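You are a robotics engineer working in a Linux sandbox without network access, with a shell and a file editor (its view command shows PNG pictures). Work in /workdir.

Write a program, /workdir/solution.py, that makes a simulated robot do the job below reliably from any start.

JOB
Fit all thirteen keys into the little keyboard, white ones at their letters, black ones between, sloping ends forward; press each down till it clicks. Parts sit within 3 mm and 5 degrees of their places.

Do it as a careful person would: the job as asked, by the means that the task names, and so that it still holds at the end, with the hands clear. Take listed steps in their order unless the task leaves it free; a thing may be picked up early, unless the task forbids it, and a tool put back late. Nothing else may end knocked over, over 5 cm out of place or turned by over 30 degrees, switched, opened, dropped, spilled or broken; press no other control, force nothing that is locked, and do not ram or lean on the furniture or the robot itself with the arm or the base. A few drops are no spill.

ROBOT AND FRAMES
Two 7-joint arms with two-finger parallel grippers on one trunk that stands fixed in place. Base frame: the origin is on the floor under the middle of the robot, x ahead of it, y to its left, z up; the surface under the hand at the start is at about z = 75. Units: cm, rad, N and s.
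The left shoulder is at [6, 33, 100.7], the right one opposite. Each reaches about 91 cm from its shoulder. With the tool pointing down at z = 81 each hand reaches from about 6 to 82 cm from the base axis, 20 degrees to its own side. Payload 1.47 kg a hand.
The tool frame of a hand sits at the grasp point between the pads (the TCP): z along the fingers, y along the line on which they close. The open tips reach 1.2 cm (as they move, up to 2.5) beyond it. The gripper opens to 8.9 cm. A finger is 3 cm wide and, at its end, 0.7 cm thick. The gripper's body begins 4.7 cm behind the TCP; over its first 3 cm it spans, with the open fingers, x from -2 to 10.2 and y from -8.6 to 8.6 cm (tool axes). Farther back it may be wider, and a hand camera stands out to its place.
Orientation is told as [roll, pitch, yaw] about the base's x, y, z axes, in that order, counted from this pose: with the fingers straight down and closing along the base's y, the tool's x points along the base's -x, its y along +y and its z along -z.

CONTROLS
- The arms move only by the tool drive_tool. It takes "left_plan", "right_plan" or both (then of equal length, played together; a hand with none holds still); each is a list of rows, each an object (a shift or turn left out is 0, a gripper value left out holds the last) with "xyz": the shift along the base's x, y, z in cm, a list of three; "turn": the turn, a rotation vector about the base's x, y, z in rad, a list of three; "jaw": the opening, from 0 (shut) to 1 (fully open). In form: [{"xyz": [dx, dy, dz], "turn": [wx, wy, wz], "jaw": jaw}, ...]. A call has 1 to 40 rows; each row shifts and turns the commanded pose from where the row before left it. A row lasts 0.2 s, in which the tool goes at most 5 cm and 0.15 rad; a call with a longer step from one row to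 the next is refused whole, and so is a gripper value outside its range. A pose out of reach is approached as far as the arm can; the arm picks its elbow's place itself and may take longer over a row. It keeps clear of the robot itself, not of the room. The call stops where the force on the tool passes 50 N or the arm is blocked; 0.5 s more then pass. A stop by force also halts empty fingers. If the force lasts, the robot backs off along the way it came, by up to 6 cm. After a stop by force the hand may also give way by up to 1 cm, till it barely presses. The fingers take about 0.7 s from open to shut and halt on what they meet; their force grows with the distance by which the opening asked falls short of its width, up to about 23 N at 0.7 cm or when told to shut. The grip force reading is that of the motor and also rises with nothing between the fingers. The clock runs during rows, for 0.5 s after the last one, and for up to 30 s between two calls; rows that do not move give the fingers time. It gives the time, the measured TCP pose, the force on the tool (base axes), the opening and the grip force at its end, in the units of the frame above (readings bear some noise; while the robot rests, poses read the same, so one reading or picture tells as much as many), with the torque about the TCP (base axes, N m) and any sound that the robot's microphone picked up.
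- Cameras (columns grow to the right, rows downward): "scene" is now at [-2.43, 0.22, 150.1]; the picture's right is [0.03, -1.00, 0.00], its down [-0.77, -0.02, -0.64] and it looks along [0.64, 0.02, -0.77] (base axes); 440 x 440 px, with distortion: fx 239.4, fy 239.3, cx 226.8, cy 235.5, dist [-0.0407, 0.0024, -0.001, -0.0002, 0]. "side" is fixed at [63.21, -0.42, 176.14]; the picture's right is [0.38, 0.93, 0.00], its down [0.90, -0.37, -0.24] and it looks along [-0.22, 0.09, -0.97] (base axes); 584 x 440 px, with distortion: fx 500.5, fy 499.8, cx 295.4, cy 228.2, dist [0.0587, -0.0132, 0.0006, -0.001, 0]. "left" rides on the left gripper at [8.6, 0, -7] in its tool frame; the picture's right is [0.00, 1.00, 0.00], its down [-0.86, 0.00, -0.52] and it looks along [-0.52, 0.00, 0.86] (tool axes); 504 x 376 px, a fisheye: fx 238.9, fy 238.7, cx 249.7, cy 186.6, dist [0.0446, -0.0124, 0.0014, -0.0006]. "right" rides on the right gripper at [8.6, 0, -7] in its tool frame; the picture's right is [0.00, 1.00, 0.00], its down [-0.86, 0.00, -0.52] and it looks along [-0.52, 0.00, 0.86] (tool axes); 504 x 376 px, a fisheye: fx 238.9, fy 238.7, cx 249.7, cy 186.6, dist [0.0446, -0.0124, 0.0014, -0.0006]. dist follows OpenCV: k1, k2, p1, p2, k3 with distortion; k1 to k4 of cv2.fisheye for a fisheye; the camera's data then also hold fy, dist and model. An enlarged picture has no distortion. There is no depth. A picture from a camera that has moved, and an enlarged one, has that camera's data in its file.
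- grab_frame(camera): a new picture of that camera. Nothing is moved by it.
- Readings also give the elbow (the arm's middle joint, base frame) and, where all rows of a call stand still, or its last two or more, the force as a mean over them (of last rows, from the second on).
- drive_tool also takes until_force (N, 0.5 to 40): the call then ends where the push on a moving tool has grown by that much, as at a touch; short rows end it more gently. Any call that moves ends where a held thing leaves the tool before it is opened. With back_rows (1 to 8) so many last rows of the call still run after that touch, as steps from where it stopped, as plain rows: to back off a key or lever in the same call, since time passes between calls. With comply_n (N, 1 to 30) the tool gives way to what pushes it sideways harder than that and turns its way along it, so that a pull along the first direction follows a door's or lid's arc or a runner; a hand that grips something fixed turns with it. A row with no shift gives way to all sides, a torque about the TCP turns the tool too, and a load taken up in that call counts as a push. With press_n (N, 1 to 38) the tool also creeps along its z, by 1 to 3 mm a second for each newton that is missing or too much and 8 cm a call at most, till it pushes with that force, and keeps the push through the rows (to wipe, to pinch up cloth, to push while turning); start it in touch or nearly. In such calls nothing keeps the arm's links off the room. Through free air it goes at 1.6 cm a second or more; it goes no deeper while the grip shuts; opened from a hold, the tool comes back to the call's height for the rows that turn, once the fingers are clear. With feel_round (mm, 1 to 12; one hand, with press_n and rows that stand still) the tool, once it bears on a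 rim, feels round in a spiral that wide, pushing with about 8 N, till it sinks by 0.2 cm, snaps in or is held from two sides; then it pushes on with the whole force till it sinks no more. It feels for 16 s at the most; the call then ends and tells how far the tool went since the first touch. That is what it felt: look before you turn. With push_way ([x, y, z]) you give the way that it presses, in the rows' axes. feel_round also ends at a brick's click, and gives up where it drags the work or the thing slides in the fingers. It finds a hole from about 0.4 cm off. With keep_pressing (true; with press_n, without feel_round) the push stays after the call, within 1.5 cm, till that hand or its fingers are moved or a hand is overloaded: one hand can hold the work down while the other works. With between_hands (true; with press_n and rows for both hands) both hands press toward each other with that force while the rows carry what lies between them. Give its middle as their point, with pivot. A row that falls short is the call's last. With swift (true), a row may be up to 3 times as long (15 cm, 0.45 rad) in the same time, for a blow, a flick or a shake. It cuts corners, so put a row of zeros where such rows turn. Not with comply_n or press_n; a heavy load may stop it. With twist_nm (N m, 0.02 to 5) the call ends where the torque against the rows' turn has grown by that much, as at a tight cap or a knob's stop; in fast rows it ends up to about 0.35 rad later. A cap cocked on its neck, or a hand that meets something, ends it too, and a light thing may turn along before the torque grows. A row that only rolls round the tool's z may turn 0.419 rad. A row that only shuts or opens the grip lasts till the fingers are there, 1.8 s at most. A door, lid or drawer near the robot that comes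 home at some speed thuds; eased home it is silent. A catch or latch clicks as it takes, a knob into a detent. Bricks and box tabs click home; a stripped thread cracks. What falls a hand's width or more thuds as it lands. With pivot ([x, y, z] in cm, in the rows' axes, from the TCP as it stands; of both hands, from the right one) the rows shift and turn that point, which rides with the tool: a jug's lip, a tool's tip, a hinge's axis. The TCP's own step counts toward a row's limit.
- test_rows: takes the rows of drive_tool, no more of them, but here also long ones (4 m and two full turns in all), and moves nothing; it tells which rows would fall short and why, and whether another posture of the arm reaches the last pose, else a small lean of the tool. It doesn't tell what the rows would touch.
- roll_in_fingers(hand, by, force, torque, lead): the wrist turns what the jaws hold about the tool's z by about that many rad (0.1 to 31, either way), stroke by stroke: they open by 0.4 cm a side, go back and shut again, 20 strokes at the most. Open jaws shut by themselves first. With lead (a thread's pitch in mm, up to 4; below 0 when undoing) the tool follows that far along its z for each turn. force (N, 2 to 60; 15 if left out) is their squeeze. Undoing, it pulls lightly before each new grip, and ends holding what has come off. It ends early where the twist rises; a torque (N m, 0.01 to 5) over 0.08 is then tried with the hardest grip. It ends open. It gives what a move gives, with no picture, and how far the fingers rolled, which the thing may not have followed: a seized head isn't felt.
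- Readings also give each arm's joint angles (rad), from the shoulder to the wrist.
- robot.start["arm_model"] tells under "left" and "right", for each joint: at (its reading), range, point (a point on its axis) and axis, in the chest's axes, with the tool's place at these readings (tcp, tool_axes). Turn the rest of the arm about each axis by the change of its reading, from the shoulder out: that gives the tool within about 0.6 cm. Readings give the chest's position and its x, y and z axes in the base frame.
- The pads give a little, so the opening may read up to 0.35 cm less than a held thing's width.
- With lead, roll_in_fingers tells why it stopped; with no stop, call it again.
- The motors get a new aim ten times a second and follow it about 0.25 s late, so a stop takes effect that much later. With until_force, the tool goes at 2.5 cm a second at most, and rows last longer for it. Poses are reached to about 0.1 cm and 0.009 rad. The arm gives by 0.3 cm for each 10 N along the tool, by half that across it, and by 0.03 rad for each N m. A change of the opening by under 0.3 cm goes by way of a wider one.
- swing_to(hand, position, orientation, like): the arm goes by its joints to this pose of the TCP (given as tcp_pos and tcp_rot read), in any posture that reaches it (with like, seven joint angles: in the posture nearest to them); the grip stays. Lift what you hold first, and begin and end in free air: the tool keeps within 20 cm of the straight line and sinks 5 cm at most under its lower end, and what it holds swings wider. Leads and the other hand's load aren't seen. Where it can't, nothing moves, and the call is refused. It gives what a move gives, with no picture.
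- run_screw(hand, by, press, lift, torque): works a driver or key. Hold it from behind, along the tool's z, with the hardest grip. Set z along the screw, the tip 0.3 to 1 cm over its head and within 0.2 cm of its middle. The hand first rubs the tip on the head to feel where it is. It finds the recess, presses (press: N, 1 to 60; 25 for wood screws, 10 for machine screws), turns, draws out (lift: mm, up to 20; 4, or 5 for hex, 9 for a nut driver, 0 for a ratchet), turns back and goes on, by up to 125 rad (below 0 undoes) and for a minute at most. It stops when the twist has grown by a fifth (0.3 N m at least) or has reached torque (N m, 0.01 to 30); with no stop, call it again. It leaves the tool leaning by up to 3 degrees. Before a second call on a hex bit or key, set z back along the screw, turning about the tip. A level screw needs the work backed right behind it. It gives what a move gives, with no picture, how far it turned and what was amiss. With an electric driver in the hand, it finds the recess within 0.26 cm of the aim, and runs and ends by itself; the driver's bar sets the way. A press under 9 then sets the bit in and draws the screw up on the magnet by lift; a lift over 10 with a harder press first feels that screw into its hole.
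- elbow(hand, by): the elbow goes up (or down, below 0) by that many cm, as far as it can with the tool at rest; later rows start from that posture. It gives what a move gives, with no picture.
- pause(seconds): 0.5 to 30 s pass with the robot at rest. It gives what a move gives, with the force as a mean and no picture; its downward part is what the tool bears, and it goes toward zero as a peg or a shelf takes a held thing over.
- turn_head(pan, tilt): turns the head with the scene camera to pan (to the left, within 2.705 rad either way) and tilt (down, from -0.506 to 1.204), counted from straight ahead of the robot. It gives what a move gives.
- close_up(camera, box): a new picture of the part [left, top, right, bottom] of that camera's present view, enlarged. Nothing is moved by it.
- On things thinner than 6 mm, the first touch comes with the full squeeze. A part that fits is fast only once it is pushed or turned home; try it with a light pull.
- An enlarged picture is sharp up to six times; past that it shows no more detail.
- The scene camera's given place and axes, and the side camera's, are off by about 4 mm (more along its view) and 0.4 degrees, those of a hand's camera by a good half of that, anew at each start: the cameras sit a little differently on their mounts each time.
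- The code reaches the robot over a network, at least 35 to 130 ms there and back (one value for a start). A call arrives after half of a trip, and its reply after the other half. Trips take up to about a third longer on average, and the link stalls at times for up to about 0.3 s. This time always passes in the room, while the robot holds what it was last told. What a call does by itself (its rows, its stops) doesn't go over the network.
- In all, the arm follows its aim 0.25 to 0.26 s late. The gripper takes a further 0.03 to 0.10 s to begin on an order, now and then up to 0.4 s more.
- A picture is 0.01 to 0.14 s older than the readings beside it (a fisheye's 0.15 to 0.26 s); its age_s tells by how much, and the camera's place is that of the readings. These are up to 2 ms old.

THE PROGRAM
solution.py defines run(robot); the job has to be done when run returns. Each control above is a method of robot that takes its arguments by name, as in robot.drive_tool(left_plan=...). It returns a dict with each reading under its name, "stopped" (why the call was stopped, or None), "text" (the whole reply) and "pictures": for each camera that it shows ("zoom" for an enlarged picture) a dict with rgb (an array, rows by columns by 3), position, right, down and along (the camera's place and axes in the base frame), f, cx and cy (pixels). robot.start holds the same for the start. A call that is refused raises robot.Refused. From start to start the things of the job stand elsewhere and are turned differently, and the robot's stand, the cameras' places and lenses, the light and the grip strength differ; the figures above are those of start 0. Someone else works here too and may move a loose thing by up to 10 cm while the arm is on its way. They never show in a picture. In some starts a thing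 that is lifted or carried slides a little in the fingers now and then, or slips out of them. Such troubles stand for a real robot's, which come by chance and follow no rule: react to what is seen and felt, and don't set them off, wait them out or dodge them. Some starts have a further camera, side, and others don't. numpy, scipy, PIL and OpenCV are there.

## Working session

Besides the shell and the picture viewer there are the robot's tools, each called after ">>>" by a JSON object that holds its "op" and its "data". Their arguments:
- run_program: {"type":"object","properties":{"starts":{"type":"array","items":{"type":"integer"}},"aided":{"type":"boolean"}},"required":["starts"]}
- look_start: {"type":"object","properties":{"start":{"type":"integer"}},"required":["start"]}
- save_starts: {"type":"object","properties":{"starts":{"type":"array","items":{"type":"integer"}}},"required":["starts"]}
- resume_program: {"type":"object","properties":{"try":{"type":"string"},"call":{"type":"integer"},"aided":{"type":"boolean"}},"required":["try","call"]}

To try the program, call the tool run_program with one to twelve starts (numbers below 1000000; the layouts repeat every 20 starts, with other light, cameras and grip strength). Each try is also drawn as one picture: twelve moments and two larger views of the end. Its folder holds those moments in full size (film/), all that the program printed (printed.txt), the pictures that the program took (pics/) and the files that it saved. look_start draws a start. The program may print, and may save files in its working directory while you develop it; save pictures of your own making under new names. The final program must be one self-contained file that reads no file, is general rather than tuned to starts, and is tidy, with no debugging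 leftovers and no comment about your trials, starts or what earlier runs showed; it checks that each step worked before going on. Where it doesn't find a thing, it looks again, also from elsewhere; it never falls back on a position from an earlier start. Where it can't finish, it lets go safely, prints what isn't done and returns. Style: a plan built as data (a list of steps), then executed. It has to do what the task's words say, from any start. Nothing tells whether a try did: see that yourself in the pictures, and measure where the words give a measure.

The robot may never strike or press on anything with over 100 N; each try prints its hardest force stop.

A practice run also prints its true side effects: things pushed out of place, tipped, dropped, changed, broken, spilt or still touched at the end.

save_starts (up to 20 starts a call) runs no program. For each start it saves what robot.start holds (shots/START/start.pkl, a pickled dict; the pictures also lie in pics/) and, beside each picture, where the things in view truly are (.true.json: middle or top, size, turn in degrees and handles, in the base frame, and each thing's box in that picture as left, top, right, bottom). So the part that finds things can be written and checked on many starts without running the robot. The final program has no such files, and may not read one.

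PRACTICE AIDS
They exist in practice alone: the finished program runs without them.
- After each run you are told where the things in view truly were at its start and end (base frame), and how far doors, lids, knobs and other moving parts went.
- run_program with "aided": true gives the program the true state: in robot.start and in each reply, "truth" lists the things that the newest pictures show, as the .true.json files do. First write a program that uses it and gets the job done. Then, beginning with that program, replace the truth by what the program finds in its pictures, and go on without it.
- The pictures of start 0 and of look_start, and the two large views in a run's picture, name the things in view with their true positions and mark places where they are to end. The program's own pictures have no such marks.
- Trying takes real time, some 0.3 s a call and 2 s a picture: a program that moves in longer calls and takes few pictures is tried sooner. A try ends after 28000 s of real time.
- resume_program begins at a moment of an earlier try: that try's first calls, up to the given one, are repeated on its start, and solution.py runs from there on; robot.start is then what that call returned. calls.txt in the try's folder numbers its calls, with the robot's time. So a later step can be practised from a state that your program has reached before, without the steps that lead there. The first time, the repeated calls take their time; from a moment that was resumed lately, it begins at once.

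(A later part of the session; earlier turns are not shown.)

```bash
cd /workdir; cat dev/p2_view.py
```

```text
# ----------------------------------------------------------------------------------------- seeing

class View:
    """A picture with its camera; `mount` corrects the camera's given place."""

    def __init__(self, picture, mount=np.eye(4), clutter=()):
        self.rgb = picture['rgb'].astype(np.float32)
        axes = np.array([picture['right'], picture['down'], picture['along']], float).T
        self.given = pose(picture['position'], Rotation.from_matrix(axes).as_rotvec())
        self.camera = self.given @ mount
        self.focal = np.array([picture['f'], picture.get('fy', picture['f'])])
        self.centre = np.array([picture['cx'], picture['cy']])
        self.lens = picture.get('dist')
        self.fisheye = picture.get('model') == 'fisheye'
        self.clutter = list(clutter)         # (shape, pose) of the camera's own gripper

    def project(self, points, camera=None):
        camera = self.camera if camera is None else camera
        local = (points - camera[:3, 3]) @ camera[:3, :3]
        radius = np.hypot(local[..., 0], local[..., 1]) + 1e-9
        angle = np.arctan2(radius, local[..., 2])
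        if self.fisheye:
            spread = angle * np.polyval([*self.lens[::-1], 1], angle ** 2)
        else:
            spread = np.tan(np.minimum(angle, 1.4))
            if self.lens is not None:
                spread = spread * np.polyval([self.lens[1], self.lens[0], 1], np.minimum(spread, 1.6) ** 2)
        return local[..., :2] * (spread / radius)[..., None] * self.focal + self.centre

    def shows(self, pixels, margin):
        inside = ((pixels >= margin) & (pixels <= np.array(self.rgb.shape[1::-1]) - 1 - margin)).all(-1)
        if self.fisheye:
            inside &= np.linalg.norm((pixels - self.centre) / self.focal, axis=-1) < 1.05
        return inside

    def sample(self, pixels):
        pixels = pixels.astype(np.float32)
        return cv2.remap(self.rgb, pixels[..., 0], pixels[..., 1], cv2.INTER_LINEAR, borderMode=cv2.BORDER_REPLICATE)

    def crisp_edges(self):
        """Per pixel, how clear a sharp edge is there, times cosine and sine of twice its normal's angle.

        The soft rims of shadows and of highlights drop out.
        """
        root = np.sqrt(self.rgb + 20)
        detail = cv2.GaussianBlur(root, (0, 0), 0.7) - cv2.GaussianBlur(root, (0, 0), 2.0)
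        dx, dy = (cv2.Sobel(detail, -1, *order, scale=1 / 8) for order in ((1, 0), (0, 1)))
        tensor = cv2.GaussianBlur(np.dstack([(dx * dx - dy * dy).sum(2), 2 * (dx * dy).sum(2)]), (0, 0), 1.2)
        strength = np.linalg.norm(tensor, axis=2, keepdims=True) ** 0.5 + 1e-6
        return tensor / (strength * (strength + 0.25))

    def rectified(self, frame, bounds, step):
        """The plane z = 0 of a frame as from above (like Shape.plan_view), and where it is in view."""
        x0, x1, y0, y1 = bounds
        x, y = np.meshgrid(x0 + step * (np.arange(round((x1 - x0) / step)) + 0.5),
                           y0 + step * (np.arange(round((y1 - y0) / step)) + 0.5))
        pixels = self.project(carry(frame, np.stack([x, y, 0 * x], -1)))
        return self.sample(pixels), self.shows(pixels, 0)

    def outline(self, shape, placed, others, camera, creases=False):
        """The edge points of a shape that should show, clear of what stands before or behind them."""
        eye = carry(inverse(placed), camera[:3, 3])
        sight = shape.edges[:, 0] - eye
        near, far = ((unit(sight) * shape.edges[:, k]).sum(1) for k in (2, 3))
        chosen = np.flatnonzero((near < 0) & (far >= (near - 1e-9 if creases else 0)))
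        chosen = chosen[self.shows(self.project(carry(placed, shape.edges[chosen, 0]), camera), 5)]
        count, owners = len(chosen), shape.owners[chosen]
        distance = np.linalg.norm(sight[chosen], axis=1)
        ahead = sight[chosen] / distance[:, None]
        aside = unit(np.cross(ahead, shape.edges[chosen, 1])) * 2.5 / self.focal[0]
        rays = np.r_[ahead - aside, ahead + aside] @ placed[:3, :3].T
        scene = [(shape, placed), *others, *self.clutter]
        depths = np.hstack([part.depths(carry(inverse(at), camera[:3, 3]), rays @ at[:3, :3]) for part, at in scene])
        colours = np.vstack([part.colours for part, _ in scene])
        inner, outer = depths[:count], depths[count:]
        solid = np.flatnonzero(owners >= 0)
        inner[solid, owners[solid]] = outer[solid, owners[solid]] = np.inf
        hidden = np.minimum(inner.min(1), outer.min(1)) < distance - 0.4
        blends = np.isfinite(outer.min(1)) & (colours[outer.argmin(1)] == colours[owners]).all(1) & (owners >= 0)
        return chosen[~hidden & ~blends]

    def find_edges(self, shape, chosen, placed, camera, reach):
        """Search across each edge, `reach` cm to either side: pixels, normals and contrast found."""
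        points = carry(placed, shape.edges[chosen, 0])
        pixels = self.project(points, camera)
        along = unit(self.project(points + 0.01 * shape.edges[chosen, 1] @ placed[:3, :3].T, camera) - pixels)
        normals = np.c_[-along[:, 1], along[:, 0]]
        span = np.maximum(reach * self.focal[0] / np.linalg.norm(points - camera[:3, 3], axis=1), 1.5)
        steps = np.arange(-np.ceil(span.max()) - 2, np.ceil(span.max()) + 2.25, 0.5)
        across = pixels[:, None] + steps[:, None] * normals[:, None]
        profiles = sum(self.sample(across + shift * along[:, None]) for shift in (-1, 0, 1)) / 3
        inner, outer, steps = profiles[:, :-4], profiles[:, 4:], steps[2:-2]
        rise = shape.signs[chosen, None, None] * (inner - outer)
        strength = (rise / ((inner + outer) / 2 + 40) ** 0.5).max(2)
        favoured = strength * np.maximum(1 - 0.5 * (steps / span[:, None]) ** 2, 0) * (np.abs(steps) <= span[:, None])
        near = np.clip(favoured.argmax(1), 2, len(steps) - 3)[:, None] + np.arange(-2, 3)
        peak = np.maximum(np.take_along_axis(strength, near, 1), 0)
        weights = (peak - peak.min(1, keepdims=True)) + 1e-6
        offsets = (weights * steps[near]).sum(1) / weights.sum(1)
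        return pixels + offsets[:, None] * normals, normals, peak[:, 2]


MIN_EDGE = 0.45


def adjust(views, shape, arrange, spread, reaches, others=()):
    """Fit parameters, zero at first and expected within `spread`, so that a shape matches the views.

    arrange(x, view) gives the poses of the camera and of the shape. Returns the parameters and
    the support: the share of the shape's visible edges that the pictures bear out.
    """
    spread = np.array(spread, float)
    x = np.zeros(len(spread))
    for reach in reaches:
        matches, expected = [], 0
        for view in views:
            camera, placed = arrange(x, view)
            chosen = view.outline(shape, placed, others, camera)
            expected += len(chosen)
            if len(chosen):
                pixels, normals, contrast = view.find_edges(shape, chosen, placed, camera, reach)
                sharp = contrast > MIN_EDGE
                matches.append((view, shape.edges[chosen[sharp], 0], pixels[sharp], normals[sharp]))
        if expected < 15:
            return x, 0.0

        def misses(x):
            parts = []
            for view, points, pixels, normals in matches:
                camera, placed = arrange(x, view)
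                parts.append(((view.project(carry(placed, points), camera) - pixels) * normals).sum(1))
            return np.concatenate(parts)

        miss = misses(x)
        slopes = np.array([misses(x + step) - miss for step in np.diag(spread * 1e-3)]).T * 1e3
        change = np.zeros(len(x))
        for tolerance in np.geomspace(max(20 * reach, 1), max(4 * reach, 0.7), 6):
            weights = 1 / (1 + ((miss + slopes @ change) / tolerance) ** 2)
            weighted = slopes.T * weights
            change = -np.linalg.solve(weighted @ slopes + np.eye(len(x)), weighted @ miss + x / spread)
        x = x + change * spread
    allowed = np.concatenate([np.full(len(points), max(1.2, view.focal[0] / 250)) for view, points, _, _ in matches])
    return x, float((np.abs(misses(x)) < allowed).sum() / expected)


def refine(views, shape, guess, spread, reaches, others=()):
    """Fit a shape's pose; `spread` is the doubt in shift and turn about its middle, in its axes."""
    middle = pose((shape.corners.min(0) + shape.corners.max(0)) / 2)
    free = np.flatnonzero(spread)

    def moved(x):
        full = np.zeros(6)
        full[free] = x
        return guess @ middle @ pose(full[:3], full[3:]) @ inverse(middle)

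    x, support = adjust(views, shape, lambda x, view: (view.camera, moved(x)), np.array(spread)[free], reaches, others)
    return moved(x), support


def sweep(views, shape, frame, inside, spans, step, others=(), creases=False):
    """Shift and turn a frame, with a shape at a pose inside it, over a grid within six half `spans`.

    Returns how clear the shape's edges are at the best, and the frame there. Half of that is for
    the edges along the shape, and half for those across it at the end where they are the fainter.
    """
    steps = [step] * 3 + [step / 5] * 3
    grid = np.stack(np.meshgrid(*(np.linspace(-span, span, 2 * round(span / size) + 1)
                                  for span, size in zip(spans, steps))), -1).reshape(-1, 6)
    turns = Rotation.from_rotvec(grid[:, 3:]).as_matrix()
    sums, lengths = np.zeros((len(grid), 3)), np.zeros(3)
    for view in views:
        chosen = view.outline(shape, frame @ inside, others, view.camera, creases)
        points, tangents = shape.edges[chosen[shape.owners[chosen] >= 0], :2].transpose(1, 0, 2)
        if len(points):
            along = np.subtract(*(view.project(carry(frame @ inside, points + k * tangents)) for k in (0.01, 0)))
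            angle = 2 * np.arctan2(along[:, 1], along[:, 0])
            moved = carry(inside, points) @ turns.transpose(0, 2, 1) + grid[:, None, :3]
            pixels = view.project(carry(frame, moved)).astype(np.float32)
            edges = cv2.remap(view.crisp_edges, pixels, None, cv2.INTER_LINEAR)
            groups = np.where(np.abs(tangents[:, 1]) > 0.9, 0, 1 + (points[:, 1] > middle_of(shape)[1]))
            weights = np.eye(3)[groups] * np.linalg.norm(along, axis=1, keepdims=True)
            sums += np.maximum(-edges[..., 0] * np.cos(angle) - edges[..., 1] * np.sin(angle), 0) @ weights
            lengths += weights.sum(0)
    if not lengths[0] or not lengths[1:].any():
        return 0.0, frame
    means = (sums / np.maximum(lengths, 1e-9))[:, lengths > 0]
    clarity = (means[:, 0] + means[:, 1:].min(1)) / 2
    best = grid[clarity.argmax()]
    return clarity.max(), frame @ pose(best[:3], best[3:])


def tints(rgb):
    """Brightness and two colour contrasts, all unchanged by exposure."""
    red, green, blue = np.log(rgb + 12).transpose(2, 0, 1)
    return np.dstack([(red + green + blue) / 3, 2.5 * (red - green), 1.5 * (blue - (red + green) / 2)])


def turned_frames(frame, radius, step, angles):
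    """For each angle: a frame turned about z, and the warp of a square plan view into it."""
    middle = radius / step - 0.5
    for angle in angles:
        yield frame @ level(0, 0, 0, angle), cv2.getRotationMatrix2D((middle, middle), np.degrees(angle), 1)


def spot_keyboard(view, shape, around, radius):
    """The best match of the keyboard's plan view within `radius` of a point on the board."""
    step, (left, right, front, back) = 0.35, CASE_OUTLINE
    bounds = (left - 1, right + 1, front - 1, back + 1)
    template = cv2.GaussianBlur(tints(shape.plan_view(bounds, step, BOARD)), (0, 0), 0.8)
    radius = step * round((radius + 13) / step)
    frame = pose(np.add(around, (0, 0, 2.4)))
    picture, shown = view.rectified(frame, (-radius, radius, -radius, radius), step)
    picture[~shown] = picture[shown].mean(0) if shown.any() else 0
    picture = cv2.GaussianBlur(tints(picture), (0, 0), 0.6)
    best = (0.0, frame)
    for turned, warp in turned_frames(frame, radius, step, np.radians(np.arange(0, 360, 3))):
        image = cv2.warpAffine(picture, warp, picture.shape[:2], borderMode=cv2.BORDER_REFLECT)
        _, score, _, (column, row) = cv2.minMaxLoc(cv2.matchTemplate(image, template, cv2.TM_CCOEFF_NORMED))
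        if score > best[0]:
            best = (score, turned @ pose((column * step - radius - bounds[0], row * step - radius - bounds[2], -2.4)))
    return best
```

```bash
cd /workdir; cat dev/p3_spot.py; cat dev/p4_hand.py
```

```text
def middle_of(shape):
    return (shape.corners.min(0) + shape.corners.max(0)) / 2


def footprint(shape, placed):
    return cv2.convexHull(carry(placed, shape.corners)[:, :2].astype(np.float32))


def rectangle(placed, x0, x1, y0, y1):
    return carry(placed, [(x0, y0, 0), (x1, y0, 0), (x1, y1, 0), (x0, y1, 0)])[:, :2].astype(np.float32)


def depth_inside(polygon, point):
    """How far a point lies inside a polygon; below zero outside."""
    return cv2.pointPolygonTest(polygon, (float(point[0]), float(point[1])), True)


def overlap(first, second):
    return cv2.intersectConvexConvex(first, second)[0]


def board_colour(view, frame, bounds):
    """The colour of the board close round a rectangle, or None where too little of it shows."""
    picture, shown = view.rectified(frame, np.add(bounds, (-4, 4, -4, 4)), 0.25)
    shown[16:-16, 16:-16] = False
    if shown.sum() < 100:
        return None
    blueness = tints(cv2.blur(picture, (3, 3)))[..., 2][shown]
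    colours = picture[shown][blueness >= np.percentile(blueness, 60)]
    return np.median(colours[colours[:, 2] >= np.median(colours[:, 2])], axis=0)


def board_points(view, keyboard):
    """Points of the board-coloured area on which the keyboard stands."""
    step, radius, ground = 0.5, 60, board_colour(view, keyboard, CASE_OUTLINE)
    if ground is None:
        return np.zeros((0, 2))
    frame = keyboard @ pose((0, np.mean(CASE_OUTLINE[2:]), 0))
    picture, shown = view.rectified(frame, (-radius, radius, -radius, radius), step)
    unlike = np.abs(tints(picture) - tints(ground[None, None]))
    alike = shown & (unlike[..., 0] < 0.6) & (np.hypot(unlike[..., 1], unlike[..., 2]) < 0.25)
    labels, _ = ndimage.label(ndimage.binary_opening(alike, np.ones((3, 3))))
    near = slice(int((radius - 16) / step), int((radius + 16) / step))
    rows, columns = np.nonzero((labels > 0) & np.isin(labels, labels[near, near]))
    return carry(frame, np.c_[(columns + 0.5) * step - radius, (rows + 0.5) * step - radius, 0 * rows])[:, :2]


def spot_bars(view, frame, radius, known):
    """Level frames at bars, less blue than the board beside them, with y along the bar; clearest first.

    The `known` things, each a shape and its pose, are painted out.
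    """
    step, plane = 0.25, lifted(frame, 1.7)
    picture, shown = view.rectified(plane, (-radius, radius, -radius, radius), step)
    red, _, blue = np.log(cv2.GaussianBlur(picture, (0, 0), 0.8) + 12).transpose(2, 0, 1)
    value, free, eye = np.minimum(red - blue, 0.1), shown.astype(np.uint8), carry(inverse(plane), view.camera[:3, 3])
    for shape, placed in known:
        corners = carry(inverse(plane) @ placed, shape.corners)
        seen_at = eye[:2] + (corners[:, :2] - eye[:2]) * eye[2] / (eye[2] - corners[:, 2:])
        cv2.fillConvexPoly(free, cv2.convexHull(np.round((seen_at + radius) / step - 0.5).astype(np.int32)), 0)
    free = ndimage.binary_erosion(free)
    value[~free] = np.percentile(value[shown], 10)
    angles = np.radians(np.arange(0, 180, 3))
    scores = []
    for _, warp in turned_frames(frame, radius, step, angles):
        core = cv2.GaussianBlur(cv2.warpAffine(value, warp, value.shape, borderMode=cv2.BORDER_REPLICATE), (0, 0), 1.3)
        flanks = [np.min([np.roll(core, side * gap, 1) for gap in (6, 8, 10, 13)], 0) for side in (1, -1)]
        bar = cv2.blur(np.sqrt(np.maximum(core - np.maximum(*flanks), 0)), (1, 37))
        scores.append(cv2.warpAffine(bar, warp, value.shape, flags=cv2.INTER_LINEAR | cv2.WARP_INVERSE_MAP))
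    best, which = np.max(scores, 0), np.argmax(scores, 0)
    rows, columns = np.nonzero((best == ndimage.maximum_filter(best, 9)) & (best > 0.3) & free)
    return [frame @ level((column + 0.5) * step - radius, (row + 0.5) * step - radius, 0, angles[which[row, column]])
            for row, column in sorted(zip(rows, columns), key=lambda at: -best[at])]


def letter_score(views, note, placed):
    """How well a white key's letter shows in the view that faces it best; a half where none faces it."""
    step, slack, x, y = 0.05, 0.2, HEAD_X[note] - LANE_X[note], KEY_LETTER_Y
    facing = [unit(carry(inverse(placed), view.camera[:3, 3]) - (x, y, 1.8))[2] for view in views]
    if max(facing) < 0.3:
        return 0.5
    bounds = np.array([x - 0.7, x + 0.7, y - 0.8, y + 0.8])
    template = cv2.GaussianBlur(KEY_SHAPES[note].plan_view(bounds, step, BOARD)[..., 0], (0, 0), 0.8)
    picture, _ = views[np.argmax(facing)].rectified(placed @ pose((0, 0, 1.8)), bounds + (-slack, slack) * 2, step)
    return cv2.matchTemplate(picture[..., 0], template, cv2.TM_CCOEFF_NORMED).max()


def match_key(views, note, face, bar, others):
    """Fit a key that rests with one face up to a bar, whichever way round is better: score and pose."""
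    fits, rest = [], resting(note, face)
    for frame in (bar, bar @ level(0, 0, 0, np.pi)):
        for spans, step in (((1.5, 0, 0, 0, 0, 0.24), 0.1), ((0, 3.5, 0, 0, 0, 0), 0.05), ((0.15, 0.15, 0, 0, 0, 0.02), 0.05)):
            score, frame = sweep(views, KEY_SHAPES[note], frame, rest, spans, step, others, note in BLACKS)
        if note in WHITES:
            score += 0.3 * letter_score(views, note, frame @ rest) - 0.3
        fits.append((score, frame @ rest))
    return max(fits, key=lambda fit: fit[0])


MIN_SCORE, SURE_SCORE = 0.4, 0.5


def identify(views, notes, bar, others):
    """For each of the notes, the score and the pose of its key if that is what lies at a bar."""
    kinds = [note for note in notes if note in WHITES] + [note for note in notes if note in BLACKS][:1]
    fits = {note: match_key(views, note, 0, bar, others) for note in kinds}
    for face in (1, 2, 3):
        for note in kinds:
            fits[note] = max(fits[note], match_key(views, note, face, bar, others), key=lambda fit: fit[0])
    return {note: fits.get(note, fits[kinds[-1]]) for note in notes}


# ------------------------------------------------------------------------------------------ hands

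class Trouble(Exception):
    """A step did not work out."""


HANGING = np.diag([-1.0, 1.0, -1.0, 1.0])        # the tool at roll, pitch and yaw zero
EASY_REACH, MAX_REACH = 61.8, 63.3               # from the shoulder to the wrist
STILL = {'xyz': [0, 0, 0]}


def heading(tool):
    return np.arctan2(-tool[1, 0], -tool[0, 0])


class Hand:
    def __init__(self, robot, name):
        self.robot, self.name = robot, name
        self.side = 1 if name == 'left' else -1
        self.shoulder = np.array([6, 33 * self.side, 100.7])
        self.read(robot.start)
        self.aim = self.tool                     # where the commands so far should have led
        self.first_view = View(robot.start['pictures'][name])
        self.camera = inverse(self.tool) @ self.first_view.given
        self.mount = np.eye(4)
        self.note = None                         # the key in the fingers
        self.hold = None                         # its pose in the tool's axes
        self.pitch = 0.0                         # how the tool leans along the key
        self.clicked = False

    def read(self, reply):
        turn = Rotation.from_euler('xyz', reply[self.name + '_tcp_rot']).as_rotvec()
        self.tool = pose(reply[self.name + '_tcp_pos'], turn) @ HANGING
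        self.opening = reply[self.name + '_gripper_width']
        self.force = np.array(reply[self.name + '_wrist_force'])
        self.joints = np.array(reply[self.name + '_joint angles'])

    def reach(self, tool):
        """How far the wrist, which stands off the tool's axis, must be from the shoulder."""
        x, y, z = carry(inverse(tool), self.shoulder)
        return np.hypot(np.hypot(x, y) - 7.6, z + 24.7)

    def bearing(self, point):
        return np.arctan2(point[1] - self.shoulder[1], point[0] - self.shoulder[0])

    def spin_to(self, target):
        """The turn about the vertical that leads to a pose and keeps the last joint within its range."""
        def twist(tool):
            return self.side * (heading(tool) - self.bearing(tool[:2, 3]))

        now = self.joints[6] + 2.9 + wrapped(twist(self.aim) - self.joints[6] - 2.9)
        options = [wrapped(twist(target)) + turns for turns in (0, 2 * np.pi)]
        then = min((option for option in options if -0.3 <= option <= 6.05), key=lambda option: abs(option - now))
        return self.side * (then - now) + self.bearing(target[:2, 3]) - self.bearing(self.aim[:2, 3])

    def drive(self, rows, **options):
        """Play rows; tells whether they ran to their end."""
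        for first in range(0, len(rows), 40):
            reply = self.robot.drive_tool(**{self.name + '_plan': rows[first:first + 40]}, **options)
            self.read(reply)
            self.clicked |= any(line.startswith('heard') and ('snap' in line or 'click' in line)
                                for line in reply['text'].splitlines())
            if reply['stopped']:
                return False
        return True

    def move(self, target, step=4.0, opening=None, spin=None, **options):
        """Go straight to a pose, by at most `step` cm a row; tells whether the tool got there."""
        shift = target[:3, 3] - self.aim[:3, 3]
        if spin is None:
            spin = wrapped(heading(target) - heading(self.aim))
        tilt = turn_between(self.aim, level(0, 0, 0, -spin) @ target)
        count = max(np.linalg.norm(shift) / step, (abs(spin) + np.linalg.norm(tilt)) / 0.14, 1)
        eased = count > 2 and step > 1
        paces = np.r_[0.5, np.ones(int(count)), 0.5, 0.2] if eased else np.ones(int(np.ceil(count)))
        shares = np.r_[0, np.cumsum(paces)] / paces.sum()
        poses = [level(0, 0, 0, spin * share) @ pose(turn=tilt * share) for share in shares]
        rows = [{'xyz': (shift * share).tolist(), 'turn': turn_between(before, after).tolist()}
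                for share, before, after in zip(np.diff(shares), poses, poses[1:])]
        if opening is not None:
            rows[0]['jaw'] = opening / FULL_OPENING
        finished = self.drive(rows + [STILL], **options)
        miss, twist = self.tool[:3, 3] - target[:3, 3], turn_between(target, self.tool)
        arrived = finished and np.linalg.norm(miss) < 0.5 and np.linalg.norm(twist) < 0.04
        self.aim = self.tool
        if arrived:
            self.aim = pose(turn=0.4 * twist) @ target
            self.aim[:3, 3] = target[:3, 3] + 0.4 * miss
        if self.note and self.opening < 0.6:
            self.note = None
            raise Trouble('the key slipped out of the fingers')
        return arrived

    def settle(self, target, tolerance=0.07):
        """Go to a pose nearby and correct what the readings show to be left."""
        for _ in range(3):
            self.move(target, 1.0)
            if (np.abs(self.tool[:3, 3] - target[:3, 3]) < (tolerance, tolerance, 0.12)).all() \
                    and abs(turn_between(self.tool, target)[2]) < 0.007:
                break

    def set_fingers(self, opening):
        self.drive([{'jaw': opening / FULL_OPENING}, STILL])

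    def look(self, points=None):
        """A picture from the hand's camera, enlarged on the given points if there are any."""
        if points is None:
            picture = self.robot.grab_frame(camera=self.name)['pictures'][self.name]
        else:
            pixels = self.first_view.project(points, self.tool @ self.camera @ self.mount)
            size = np.array(self.first_view.rgb.shape[1::-1])
            low = np.clip(pixels.min(0) - 16, 0, size - 60)
            high = np.clip(pixels.max(0) + 16, low + 60, size)
            box = [int(value) for value in (*low, *high)]
            picture = self.robot.close_up(camera=self.name, box=box)['pictures']['zoom']
        return View(picture, self.mount, [(gripper_shape(self.opening), self.tool)])

    def viewpoint(self, point, distance, yaw, roll=0.0, pitch=0.0):
        """The tool's pose from which the camera sees a point in the middle of its free field."""
        tool = level(0, 0, 0, yaw) @ pose(turn=(roll, pitch, 0)) @ HANGING
        sight = self.camera[:3, 3] + distance * np.array([-np.sin(0.22), 0, np.cos(0.22)])
        return pose(point - tool[:3, :3] @ sight) @ tool
```

```bash
cd /workdir; cat dev/p5_job.py; cat dev/devhook.py; cat dev/build.sh dev/mk.sh
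```

```text
# -------------------------------------------------------------------------------------------- job

SURFACE = 75.5                                   # the rough height of the work surface
CARRY_Z = 5.7                                    # above the board: clear of all keys and the keyboard
ALONG_KEY = level(0, 0, 0, np.pi / 2) @ HANGING  # the tool in a key's axes, camera over its front
PEG_FIELD = [(x, y, 2.5) for x in (-9.3, 9.3) for y in (-1.6, 13.4)]


def key_size(note):
    """The width where the key is gripped, and its height."""
    return (1.24, 2.9) if note in BLACKS else (LANE_WIDTH[note] - 0.1, 1.8)


def fingertips(along, height, pitch):
    """The tool's pose in a key's axes, with the lowest corner of the fingers at a height."""
    return pose((0, along, height + FINGER_WIDTH / 2 * abs(np.sin(pitch))), (pitch, 0, 0)) @ pose((0, 0, TIP)) @ ALONG_KEY


def bar_of(note, placed):
    return placed @ pose((0, middle_of(KEY_SHAPES[note])[1], 0))


class Job:
    def __init__(self, robot):
        self.robot = robot
        self.hands = {name: Hand(robot, name) for name in ('left', 'right')}
        self.keyboard = None                     # its pose
        self.board = None                        # its outline
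        self.seated = set()
        self.body = keyboard_shape(self.seated)
        self.loose = {}                          # the poses of the keys that lie about, by note
        self.stale = True                        # whether those need a new survey

    # ---- getting about

    @property
    def floor(self):
        return SURFACE if self.keyboard is None else self.keyboard[2, 3]

    def park(self, hand):
        spot = np.array([33, 45 * hand.side, self.floor + 22])
        if np.linalg.norm(hand.tool[:3, 3] - spot) > 5:
            self.rise(hand)
            target = level(*spot, hand.bearing(spot) + 0.6 * hand.side) @ HANGING
            hand.move(target, 4.8, spin=hand.spin_to(target))

    def rise(self, hand):
        """Lift the fingers, and what they hold, clear of everything on the board."""
        lowest = carry(hand.tool, [(0, 0, TIP + 0.8)])[0, 2]
        if hand.note:
            lowest = carry(hand.tool @ hand.hold, KEY_SHAPES[hand.note].corners)[:, 2].min()
        if lowest < self.floor + CARRY_Z - 0.9:
            hand.move(lifted(hand.aim, self.floor + CARRY_Z - lowest), 1.5)

    def travel(self, hand, target, opening=None):
        """Make room, then go to a pose above the board; tells whether the hand got there."""
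        for other in self.hands.values():
            if other is not hand and np.linalg.norm(other.tool[:2, 3] - target[:2, 3]) < 38:
                self.park(other)
        self.rise(hand)
        return hand.move(target, 3.0 if hand.note else 4.8, opening, hand.spin_to(target))

    def nearest_hand(self, point):
        return min(self.hands.values(), key=lambda hand: np.linalg.norm(point - hand.shoulder))

    def overview(self, point, distance=32):
        hand = self.nearest_hand(point)
        self.travel(hand, hand.viewpoint(point, distance, 0.0, pitch=0.14), 0.0)
        return hand.look()

    # ---- the keyboard

    def locate_keyboard(self):
        """Find the keyboard in the first pictures, else from further viewpoints, and then the board."""
        stations = [np.array([x, y, self.floor]) for x in (48, 62, 34) for y in (-12, 12)]
        first = []
        if self.keyboard is None:
            first = [View(self.robot.start['pictures'][name]) for name in ('scene', 'left', 'right')]
            around, radius = np.array([50, 0, SURFACE]), 32
        else:
            around, radius = carry(self.keyboard, (0, 8.5, 0)), 14
            stations.insert(0, around)
        for view in itertools.chain(first, map(self.overview, stations)):
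            score, guess = spot_keyboard(view, self.body, around, radius)
            if score > 0.45 and self.confirm_keyboard(guess):
                break
        else:
            raise Trouble('the keyboard was not found')
        if self.board is None:
            points = [board_points(view, self.keyboard) for view in first + [view]]
            outline = rectangle(self.keyboard, *CASE_OUTLINE)
            self.board = cv2.convexHull(np.vstack([outline, *points]).astype(np.float32))

    def keyboard_view(self, hand, keyboard, twist, roll=0.0, pitch=0.0):
        centre = carry(keyboard, (0, 6, 2))
        self.travel(hand, hand.viewpoint(centre, 20, hand.bearing(centre) + twist * hand.side, roll, pitch), 0.0)
        return hand.look(carry(keyboard, PEG_FIELD))

    def confirm_keyboard(self, guess):
        """Measure the keyboard from close by."""
        view = self.keyboard_view(self.nearest_hand(guess[:3, 3]), guess, 0.5, pitch=-0.15)
        _, guess = spot_keyboard(view, self.body, carry(guess, (0, 8.5, 0)), 3)
        doubt = 1.0 if self.keyboard is None else 0.0
        placed, support = refine([view], self.body, guess, (1, 1, doubt, 0, 0, 0.05), (0.6, 0.4, 0.2, 0.1))
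        if support > 0.55:
            self.keyboard = placed
        return support > 0.55

    def feel_height(self):
        """Touch a cheek of the keyboard to learn the true height of the board."""
        spots = [self.keyboard @ pose((x, 0, 0)) @ fingertips(7, CHEEK_TOP, 0) for x in (-10.35, 10.35)]
        hand, spot = min(itertools.product(self.hands.values(), spots), key=lambda pair: pair[0].reach(pair[1]))
        if not self.travel(hand, self.above(spot), 0.0) or hand.move(lifted(spot, -1.2), 0.3, until_force=3) \
                or abs(hand.tool[2, 3] - spot[2, 3]) > 1.0:
            raise Trouble('the keyboard was not felt where it was seen')
        self.keyboard = lifted(self.keyboard, hand.tool[2, 3] - spot[2, 3])

    def calibrate(self, name):
        """Work out from three views of the keyboard how a camera truly sits on its hand."""
        hand = self.hands[name]
        views = [self.keyboard_view(hand, self.keyboard, *stance)
                 for stance in ((2.2, 0, 0), (0.5, -0.35 * hand.side, 0), (0.5, 0, -0.25))]

        def arrange(x, view):
            return view.given @ pose(x[:3], x[3:6]), self.keyboard @ level(*x[6:8], 0, x[8])

        spread = [0.5] * 3 + [0.01] * 3 + [1, 1, 0.02]
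        x, support = adjust(views, self.body, arrange, spread, (0.7, 0.5, 0.3, 0.15, 0.1))
        if support < 0.6:
            self.locate_keyboard()
            raise Trouble('the views of the keyboard do not agree')
        hand.mount, self.keyboard = pose(x[:3], x[3:6]), arrange(x, views[0])[1]

    # ---- the loose keys

    def scenery(self, without=None):
        return [(self.body, self.keyboard)] + [(KEY_SHAPES[note], placed) for note, placed in self.loose.items()
                                               if note != without]

    def sight_keys(self, view, centre, notes, margin, found, occupied):
        """Add to `found` the keys in a view, each as a dict of note: (score, pose)."""
        def taken(bar):
            return any(depth_inside(polygon, bar[:2, 3]) > -0.5 for polygon in occupied)

        ground = board_colour(view, self.keyboard, CASE_OUTLINE)
        if ground is None:
            return
        for white, seen in ((True, view), (False, shadowless(view, ground))):
            kinds = [note for note in notes if (note in WHITES) == white]
            for bar in spot_bars(view, pose(centre), 28, white, ground) if kinds else ():
                if depth_inside(self.board, bar[:2, 3]) < -margin or taken(bar):
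                    continue
                if white:
                    fits = {note: read_key([seen], note, bar)[0] for note in kinds}
                else:
                    ways = read_key([seen], kinds[0], bar)
                    facing = max((placed for _, placed in ways), key=lambda placed: placed[0, 1])
                    fits = dict.fromkeys(kinds, (ways[0][0], facing))
                note = max(fits, key=lambda note: fits[note][0])
                if fits[note][0] > (0.75 if white else 0.6) and not taken(bar_of(note, fits[note][1])):
                    found.append(fits)
                    occupied.append(footprint(KEY_SHAPES[note], fits[note][1]))

    def survey(self):
        """Find and name all the keys that are not yet in the keyboard."""
        notes = [note for note in NOTES if note not in self.seated]
        low, high = self.board.min(0)[0], self.board.max(0)[0]
        rounds = [(0, [(0.5, 0.25), (0.5, 0.75)]), (3, [(0.7, 0.85), (0.7, 0.5), (0.7, 0.15)]),
                  (12, [(0.2, 0.1), (0.2, 0.5), (0.2, 0.9)])]
        found, occupied = [], [footprint(self.body, self.keyboard)]
        for margin, stations in rounds:
            for station in stations:
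                centre = np.r_[low + (high - low) * station, self.floor]
                self.sight_keys(self.overview(centre), centre, notes, margin, found, occupied)
            if len(found) >= len(notes):
                break
        merits = np.array([[self.merit(note, *fits[note]) if note in fits else 0 for note in notes] for fits in found])
        pairs = zip(*linear_sum_assignment(merits.reshape(-1, len(notes)), maximize=True))
        self.loose = {notes[j]: found[i][notes[j]][1] for i, j in pairs if merits[i, j] > 0.5}
        self.stale = False

    def merit(self, note, score, placed):
        """A key's score; black keys are all alike, so the way to their seat settles which goes where."""
        way = np.linalg.norm(placed[:2, 3] - (self.keyboard @ seat(note))[:2, 3])
        return score - 2e-5 * way ** 2 * (note in BLACKS)

    def grip_depth(self, note):
        """How far the fingertips reach down a key: little where one will stand over a seated neighbour."""
        if note in BLACKS:
            return 1.75
        index = NOTES.index(note)
        beside = set(NOTES[max(index - 1, 0):index + 2]) & self.seated
        return 0.62 if beside else 1.15

    def grasp(self, note, pitch=0.0, along=None):
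        """The tool's pose in a key's axes."""
        if along is None:
            along = 4.5 if note in BLACKS else 8.3
        return fingertips(along, key_size(note)[1] - self.grip_depth(note), pitch)

    def above(self, tool):
        return lifted(tool, self.floor + CARRY_Z + TIP + 0.3 - tool[2, 3])

    def choose_hand(self, note):
        """The hand that reaches the key and, if any does, its seat; it leans only where it has to."""
        def cost(option):
            hand, pitch = option
            near, far = (hand.reach(self.above(placed @ self.grasp(note, pitch)))
                         for placed in (self.loose[note], self.keyboard @ seat(note)))
            return near > MAX_REACH, far > MAX_REACH, max(near, far * (far <= MAX_REACH), EASY_REACH) + 4 * abs(pitch), near

        hand, hand.pitch = min(itertools.product(self.hands.values(), (0, 0.12, -0.12, 0.25, -0.25)), key=cost)
        return hand

    def inspect(self, hand, note):
        """Look at a loose key from just above, till it is sure which it is and where its front lies."""
        width = key_size(note)[0]
        for _ in range(4):
            placed = self.loose[note]
            if not self.travel(hand, self.above(placed @ self.grasp(note, hand.pitch)), width + 2.2):
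                raise Trouble('the hand did not get above the key')
            bar = bar_of(note, placed)
            view = hand.look(carry(bar @ pose((0, -8.5 if note in WHITES else -6, 0)), [
                (x, y, z) for x in (-2.5, 2.5) for y in (0, 17 if note in WHITES else 12) for z in (0, 2)]))
            if note in WHITES:
                fits = {other: read_key([view], other, bar, self.scenery(note))[0]
                        for other in self.loose if other in WHITES}
                seen = max(fits, key=lambda other: fits[other][0])
                (score, placed), sure = fits[seen], True
            else:
                fits = read_key([shadowless(view, board_colour(view, bar, (-1, 1, -5, 5)))], note, bar, self.scenery(note))
                (strength, placed), (rival, _) = sorted((match_creases(view, fit, False) for _, fit in fits),
                                                        key=lambda match: -match[0])
                seen, score, sure = note, fits[0][0] + 0.15, strength - rival > 0.1
            if score < 0.65:
                raise Trouble('the key is not where it was')
            self.loose[note] = self.loose[seen]
            self.loose[seen] = placed
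            facing = abs(wrapped(heading(placed @ ALONG_KEY) - heading(hand.tool))) < 0.2
            if seen != note:
                return False
            if sure and facing:
                return True
            if facing:
                self.loose[note] = bar_of(note, placed) @ level(0, 0, 0, np.pi) @ inverse(bar_of(note, np.eye(4)))
        raise Trouble('the front of the key could not be told')

    def room_to_grip(self, note):
        """Where along the key, and how far opened, the fingers come down clear of other things."""
        placed, width = self.loose[note], key_size(note)[0]
        obstacles = [(footprint(shape, at), 0.9 * (shape is self.body)) for shape, at in self.scenery(note)]
        for play, along in itertools.product((0.6, 0.3), (4.5, 3.5, 5.5) if note in BLACKS else (8.3, 9.5, 10.7)):
            half = width / 2 + play + FINGER_THICKNESS + 0.1
            if not any(overlap(rectangle(placed, -half - more, half + more, along - 1.7, along + 1.7), polygon)
                       for polygon, more in obstacles):
                return along, width + 2 * play
        raise Trouble('there is no room for the fingers beside the key')

    def pick(self, hand, note):
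        along, opening = self.room_to_grip(note)
        placed, (width, height) = self.loose[note], key_size(note)
        target = placed @ self.grasp(note, hand.pitch, along)
        hand.move(lifted(target, 3.6 - height + self.grip_depth(note)), 1.0, opening)
        if not any(hand.move(target, 0.4, until_force=6) for _ in range(2)):
            raise Trouble('the fingers met something on the way down')
        if abs(hand.tool[2, 3] - target[2, 3]) > 0.08:
            hand.move(target, 0.4)
        hand.set_fingers(0)
        if abs(hand.opening - width) > 0.35:
            hand.set_fingers(opening)
            raise Trouble('the fingers did not close on the key')
        _, along, height = carry(inverse(placed), hand.tool[:3, 3])
        hand.note, hand.hold = note, inverse(pose((0, along, height), (hand.pitch, 0, 0)) @ ALONG_KEY)
        del self.loose[note]

    def free_spot(self, note, hands):
        """The nearest pose on the board with room round it, where the given hands reach the key."""
        low, high = self.board.min(0)[0], self.board.max(0)[0]
        obstacles = [footprint(shape, placed) for shape, placed in self.scenery(note)]
        length = 2 * middle_of(KEY_SHAPES[note])[1]
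        spots = [level(x, y, self.floor, yaw) @ pose((0, -length / 2, 0)) for yaw in np.arange(4) * np.pi / 2
                 for x in np.arange(low[0], high[0], 1.5) for y in np.arange(low[1], high[1], 1.5)]
        now = hands[0].tool
        spots.sort(key=lambda spot: np.linalg.norm((spot @ self.grasp(note) - now)[:2, 3])
                   + 5 * abs(wrapped(heading(spot @ ALONG_KEY) - heading(now))))
        for spot in spots:
            if all(hand.reach(spot @ self.grasp(note)) < EASY_REACH for hand in hands) \
                    and min(depth_inside(self.board, corner) for corner in rectangle(spot, -1, 1, 0, length)) > 1 \
                    and not any(overlap(rectangle(spot, -3, 3, -1, length + 1), polygon) for polygon in obstacles):
                return spot
        return None

    def set_down(self, hand, also_for=None):
        """Stand the held key on a free part of the board."""
        note = hand.note
        spot = self.free_spot(note, [hand, also_for or hand]) if also_for else None
        if spot is None:
            spot = self.free_spot(note, [hand])
        if spot is None:
            raise Trouble('there is no free place on the board')
        target = spot @ inverse(hand.hold)
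        self.travel(hand, lifted(target, CARRY_Z))
        hand.move(lifted(target, 1.5), 1.5, until_force=3)
        hand.move(lifted(target, -0.4), 0.2, until_force=2.5)
        self.loose[note] = spot
        self.let_go(hand, 0.5)

    def let_go(self, hand, play):
        note, hand.note = hand.note, None
        hand.set_fingers(key_size(note)[0] + 2 * play)

    # ---- fitting

    def measure_both(self, hand):
        """Measure the held key and the keyboard in the same pictures; tells whether the keyboard is there."""
        note, shape = hand.note, KEY_SHAPES[hand.note]
        key = hand.tool @ hand.hold
        views = [hand.look(), hand.look(carry(key, shape.corners + 1.2 * np.sign(shape.corners - middle_of(shape))))]
        keyboard, support = refine(views, self.body, self.keyboard, (0.5, 0.5, 0.03, 0, 0, 0.03),
                                   (0.5, 0.25, 0.12, 0.08), [(shape, key)])
        if support < 0.55:
            return False
        self.keyboard = keyboard
        if note in WHITES:
            spread, reaches = (0.05, 0.4, 0.2, 0.04, 0.005, 0.008), (0.5, 0.25, 0.12, 0.08)
        else:
            _, key = match_creases(views[1], key, True)
            spread, reaches = (0.05, 0, 0, 0, 0.01, 0.006), (0.25, 0.12, 0.08)
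        key, support = refine(views, shape, key, spread, reaches, [(self.body, keyboard)])
        if support > 0.5:
            hand.hold = inverse(hand.tool) @ key
        return True

    def over_seat(self, hand, height, shift=(0, 0)):
        """The tool's pose that holds the key's base at a height over its seat."""
        return self.keyboard @ pose((*shift, height - SEAT_Z)) @ seat(hand.note) @ inverse(hand.hold)

    def key_height(self, hand):
        return carry(inverse(self.keyboard) @ hand.tool @ hand.hold, KEY_SHAPES[hand.note].corners)[:, 2].min()

    def insert(self, hand):
        """Lower the held key onto its pegs; where it meets an edge, measure again and try a little aside."""
        note = hand.note
        white = note in WHITES
        goal = 2.75 if white else 2.8
        for shift in ((0, 0), (0, 0), (0.08, 0.05), (-0.08, 0.05), (0, -0.1), (0, 0.15)):
            hover = self.over_seat(hand, CARRY_Z) if white else self.over_seat(hand, CARRY_Z + 0.5, (0, -1.3))
            if not self.travel(hand, hover):
                raise Trouble('the hand did not get above the seat')
            if not self.measure_both(hand):
                raise Trouble('the keyboard is not where it was')
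            if white:
                index = WHITES.index(note)
                left, right = (bool(self.seated & set(side)) for side in (WHITES[:index][-1:], WHITES[index + 1:][:1]))
                clear = (shift[0] + 0.2 * (left - right), shift[1] - 0.1)
                hand.move(self.over_seat(hand, HOUSING_TOP + 0.4, clear), 1.0)
                passed = hand.move(self.over_seat(hand, PEG_TOP + 0.3, clear), 0.25, until_force=3.5)
                if passed:
                    hand.settle(self.over_seat(hand, PEG_TOP + 0.2, shift))
            else:
                hand.move(self.over_seat(hand, HOUSING_TOP + 0.6, shift), 1.0)
                hand.settle(self.over_seat(hand, HOUSING_TOP + 0.15, shift))
                passed = True
            for _ in range(3 * passed):
                before = self.key_height(hand)
                hand.move(self.over_seat(hand, goal, shift), 0.15, until_force=4)
                if self.key_height(hand) < 3.0:
                    return
                if self.key_height(hand) > before - 0.1:
                    break
        raise Trouble('the key does not go onto its pegs')

    def press(self, hand, note):
        """Press a key that stands on its pegs down with the shut fingertips, till it clicks."""
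        top = key_size(note)[1]
        middle, span = (4.525, 2.5) if note in BLACKS else (7.4, 3.0)
        for along, force in ((0, 12), (0, 18), (span, 15), (-span, 15), (0, 22)):
            touch = self.keyboard @ seat(note) @ fingertips(middle + along, top, hand.pitch)
            hand.move(lifted(hand.aim, touch[2, 3] + 1.6 - hand.aim[2, 3]), 1.0)
            hand.move(lifted(touch, 1.5), 1.0, 0.0)
            hand.move(lifted(touch, -2.2), 0.25, until_force=force)
            if hand.clicked and abs(hand.tool[2, 3] - touch[2, 3]) < 0.25:
                return True
        return False

    def fit(self, note):
        """Take one key from where it lies to its seat."""
        for _ in range(6):
            if self.stale or note not in self.loose:
                self.survey()
            if note not in self.loose:
                raise Trouble('the key was not found')
            hand = self.choose_hand(note)
            if not self.inspect(hand, note):
                continue
            self.pick(hand, note)
            if hand.reach(self.over_seat(hand, CARRY_Z)) <= MAX_REACH:
                break
            self.set_down(hand, next(other for other in self.hands.values() if other is not hand))
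        else:
            raise Trouble('no hand gets the key to its seat')
        hand.clicked = False
        self.insert(hand)
        self.let_go(hand, 0.3)
        if not self.press(hand, note):
            raise Trouble('the key did not click')
        self.seated.add(note)
        self.body = keyboard_shape(self.seated)

    def recover(self):
        """After trouble: put down what is held and look afresh."""
        self.stale = True
        for hand in self.hands.values():
            if hand.note:
                self.set_down(hand)
        if self.keyboard is not None:
            self.locate_keyboard()

    def withdraw(self):
        for hand in self.hands.values():
            self.park(hand)


PLAN = [(Job.locate_keyboard,), (Job.feel_height,), (Job.calibrate, 'right'), (Job.calibrate, 'left'), (Job.survey,),
        *[(Job.fit, note) for note in WHITES + BLACKS], (Job.withdraw,)]
ATTEMPTS = 2


def run(robot):
    job, upset = Job(robot), False
    for action, *arguments in PLAN:
        for attempt in range(ATTEMPTS):
            try:
                if upset:
                    job.recover()
                upset = False
                action(job, *arguments)
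                break
            except Trouble as trouble:
                print(action.__name__, *arguments, '-', trouble)
                upset = True
    missing = [note for note in NOTES if note not in job.seated]
    print('Not done: ' + ', '.join(missing) if missing else 'All thirteen keys are in and have clicked.')


# ---- development hooks (not part of the final program)
import pickle as _pk, time as _tm, sys as _sys, traceback as _tb
np.set_printoptions(precision=2, suppress=True, linewidth=200)
_LOG = open('log.txt', 'w'); _S = {'job': None, 'n': 0, 't': 0, 'calls': 0}
def _log(*a): print(f"[{_S['calls']:3d} {_S['t']:5.1f}]", *a, file=_LOG, flush=True)
def _p6(T): return np.r_[T[:3, 3], 100 * Rotation.from_matrix(T[:3, :3]).as_rotvec()]
def _caller(k=2):
    names = []; f = _sys._getframe(k)
    while f and len(names) < 3:
        if not f.f_code.co_name.startswith(('_', '<')): names.append(f.f_code.co_name)
        f = f.f_back
    return '<'.join(names)
class _Rec:
    def __init__(s, r): s._r = r; s.start = r.start; s.Refused = r.Refused
    def __getattr__(s, name):
        def _call(**kw):
            rep = getattr(s._r, name)(**kw); _S['calls'] += 1
            if 'time' in rep: _S['t'] = rep['time']
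            if name in ('grab_frame', 'close_up'):
                j = _S['job']; _S['n'] += 1; h = j.hands.get(kw['camera'])
                st = dict(pic=list(rep['pictures'].values())[0], where=_caller(), keyboard=j.keyboard, seated=set(j.seated), loose=dict(j.loose), board=j.board, hand=kw['camera'])
                if h: st.update(tool=h.tool, opening=h.opening, mount=h.mount, note=h.note, hold=h.hold)
                st['truth'] = rep.get('truth')
                _pk.dump(st, open(f"v{_S['n']:03d}.pkl", 'wb')); _log('  pic', _S['n'], kw.get('box', ''), st['where'])
            elif name == 'test_rows': _log('  test', rep['text'][:200])
            else:
                for h in ('left', 'right'):
                    if h + '_plan' in kw or kw.get('hand') == h:
                        ex = [l[:90] for l in rep['text'].split('\n') if l and not l.startswith(('time', 'left_', 'right_', 'chest', 'head ', 'left joints allow', 'right joints allow'))]
                        _log(' ', h[0], _caller(3), len(kw.get(h + '_plan', [])), rep[h + '_tcp_pos'], rep[h + '_tcp_rot'], 'F', rep[h + '_wrist_force'], 'T', rep[h + '_wrist_torque'], 'w', rep[h + '_gripper_width'], 'q7', rep[h + '_joint angles'][6], 'el', round(rep[h + '_elbow'][2]), *ex)
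            return rep
        return _call
_refine, _read_key, _init, _run = refine, read_key, Job.__init__, run
def refine(views, shape, guess, *a, **k):
    T, s = _refine(views, shape, guess, *a, **k); c = _caller()
    if not c.startswith(('read_key', 'sight', 'tumb')): _log('  fit', c, 'body' if len(shape.planes) > 3 else 'key', round(s, 2), _p6(inverse(guess) @ T))
    return T, s
def read_key(views, note, *a, **k):
    r = _read_key(views, note, *a, **k); c = _caller()
    if c.startswith('inspect') and r[0][0] > 0.6: _log('  read', note, [round(float(x[0]), 2) for x in r], _p6(r[0][1])[[0, 1, 2, 5]])
    return r
_match_creases = match_creases
def match_creases(view, placed, held):
    c = pose((0, 4.5, 1.7)); s, T = _match_creases(view, placed, held); _log('  creases', _caller(), round(float(s), 2), _p6(inverse(placed @ c) @ T @ c)[1:4]); return s, T
def _init2(s, robot): _init(s, robot); _S['job'] = s
Job.__init__ = _init2
def _wrap(action):
    def _w(job, *a):
        _log('STEP', action.__name__, *a)
        try: action(job, *a)
        except Trouble as e:
            _log('TROUBLE', e)
            if 'truth' in job.robot.start:
                job.robot.pause(seconds=1.0); t = job.robot.grab_frame(camera='scene')['truth']; _S['n0'] = _S['n']
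                t = t['things'] if isinstance(t, dict) else t; kb = job.keyboard
                def _in(x): p = carry(inverse(kb), x['centre']); return abs(p[0]) < 9 and (abs(p[1] - 7) < .15 and abs(p[2] - 3) < .1 or abs(p[1] - 9.5) < .15 and abs(p[2] - 3.55) < .1) and x['tilt'] < 2
                _log('TRUTH', [(x['name'][:5], x['centre'], x['yaw'], x['tilt']) for x in t if 'centre' in x and ('piano' in x['name'] and not _in(x) or 'little' in x['name'])])
            raise
        if action.__name__ == 'feel_height': _log('floor', job.floor)
        if action.__name__ == 'calibrate': _log('mount', _p6(job.hands[a[0]].mount), 'kb', carry(job.keyboard, (0, 8.5, 0)))
        if action.__name__ == 'survey': _log({n: _p6(bar_of(n, T))[[0, 1, 5]].round(1).tolist() for n, T in job.loose.items()})
    _w.__name__ = action.__name__
    return _w
PLAN = [(_wrap(a), *r) for a, *r in PLAN]
def run(robot):
    t = _tm.time()
    try: _run(_Rec(robot))
    except Exception: _tb.print_exc(file=_sys.stdout)
    print('robot time', _S['t'], 'calls', _S['calls'], 'pics', _S['n'], 'real', round(_tm.time() - t), 'cpu', round(_tm.process_time()))
#!/bin/bash
cd /workdir/dev && cat p[0-9]_*.py > sol.py
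#!/bin/bash
cd /workdir/dev && ./build.sh && python3 -c "import sol" && cat sol.py devhook.py > ../solution.py && echo built $(wc -l < sol.py)
```

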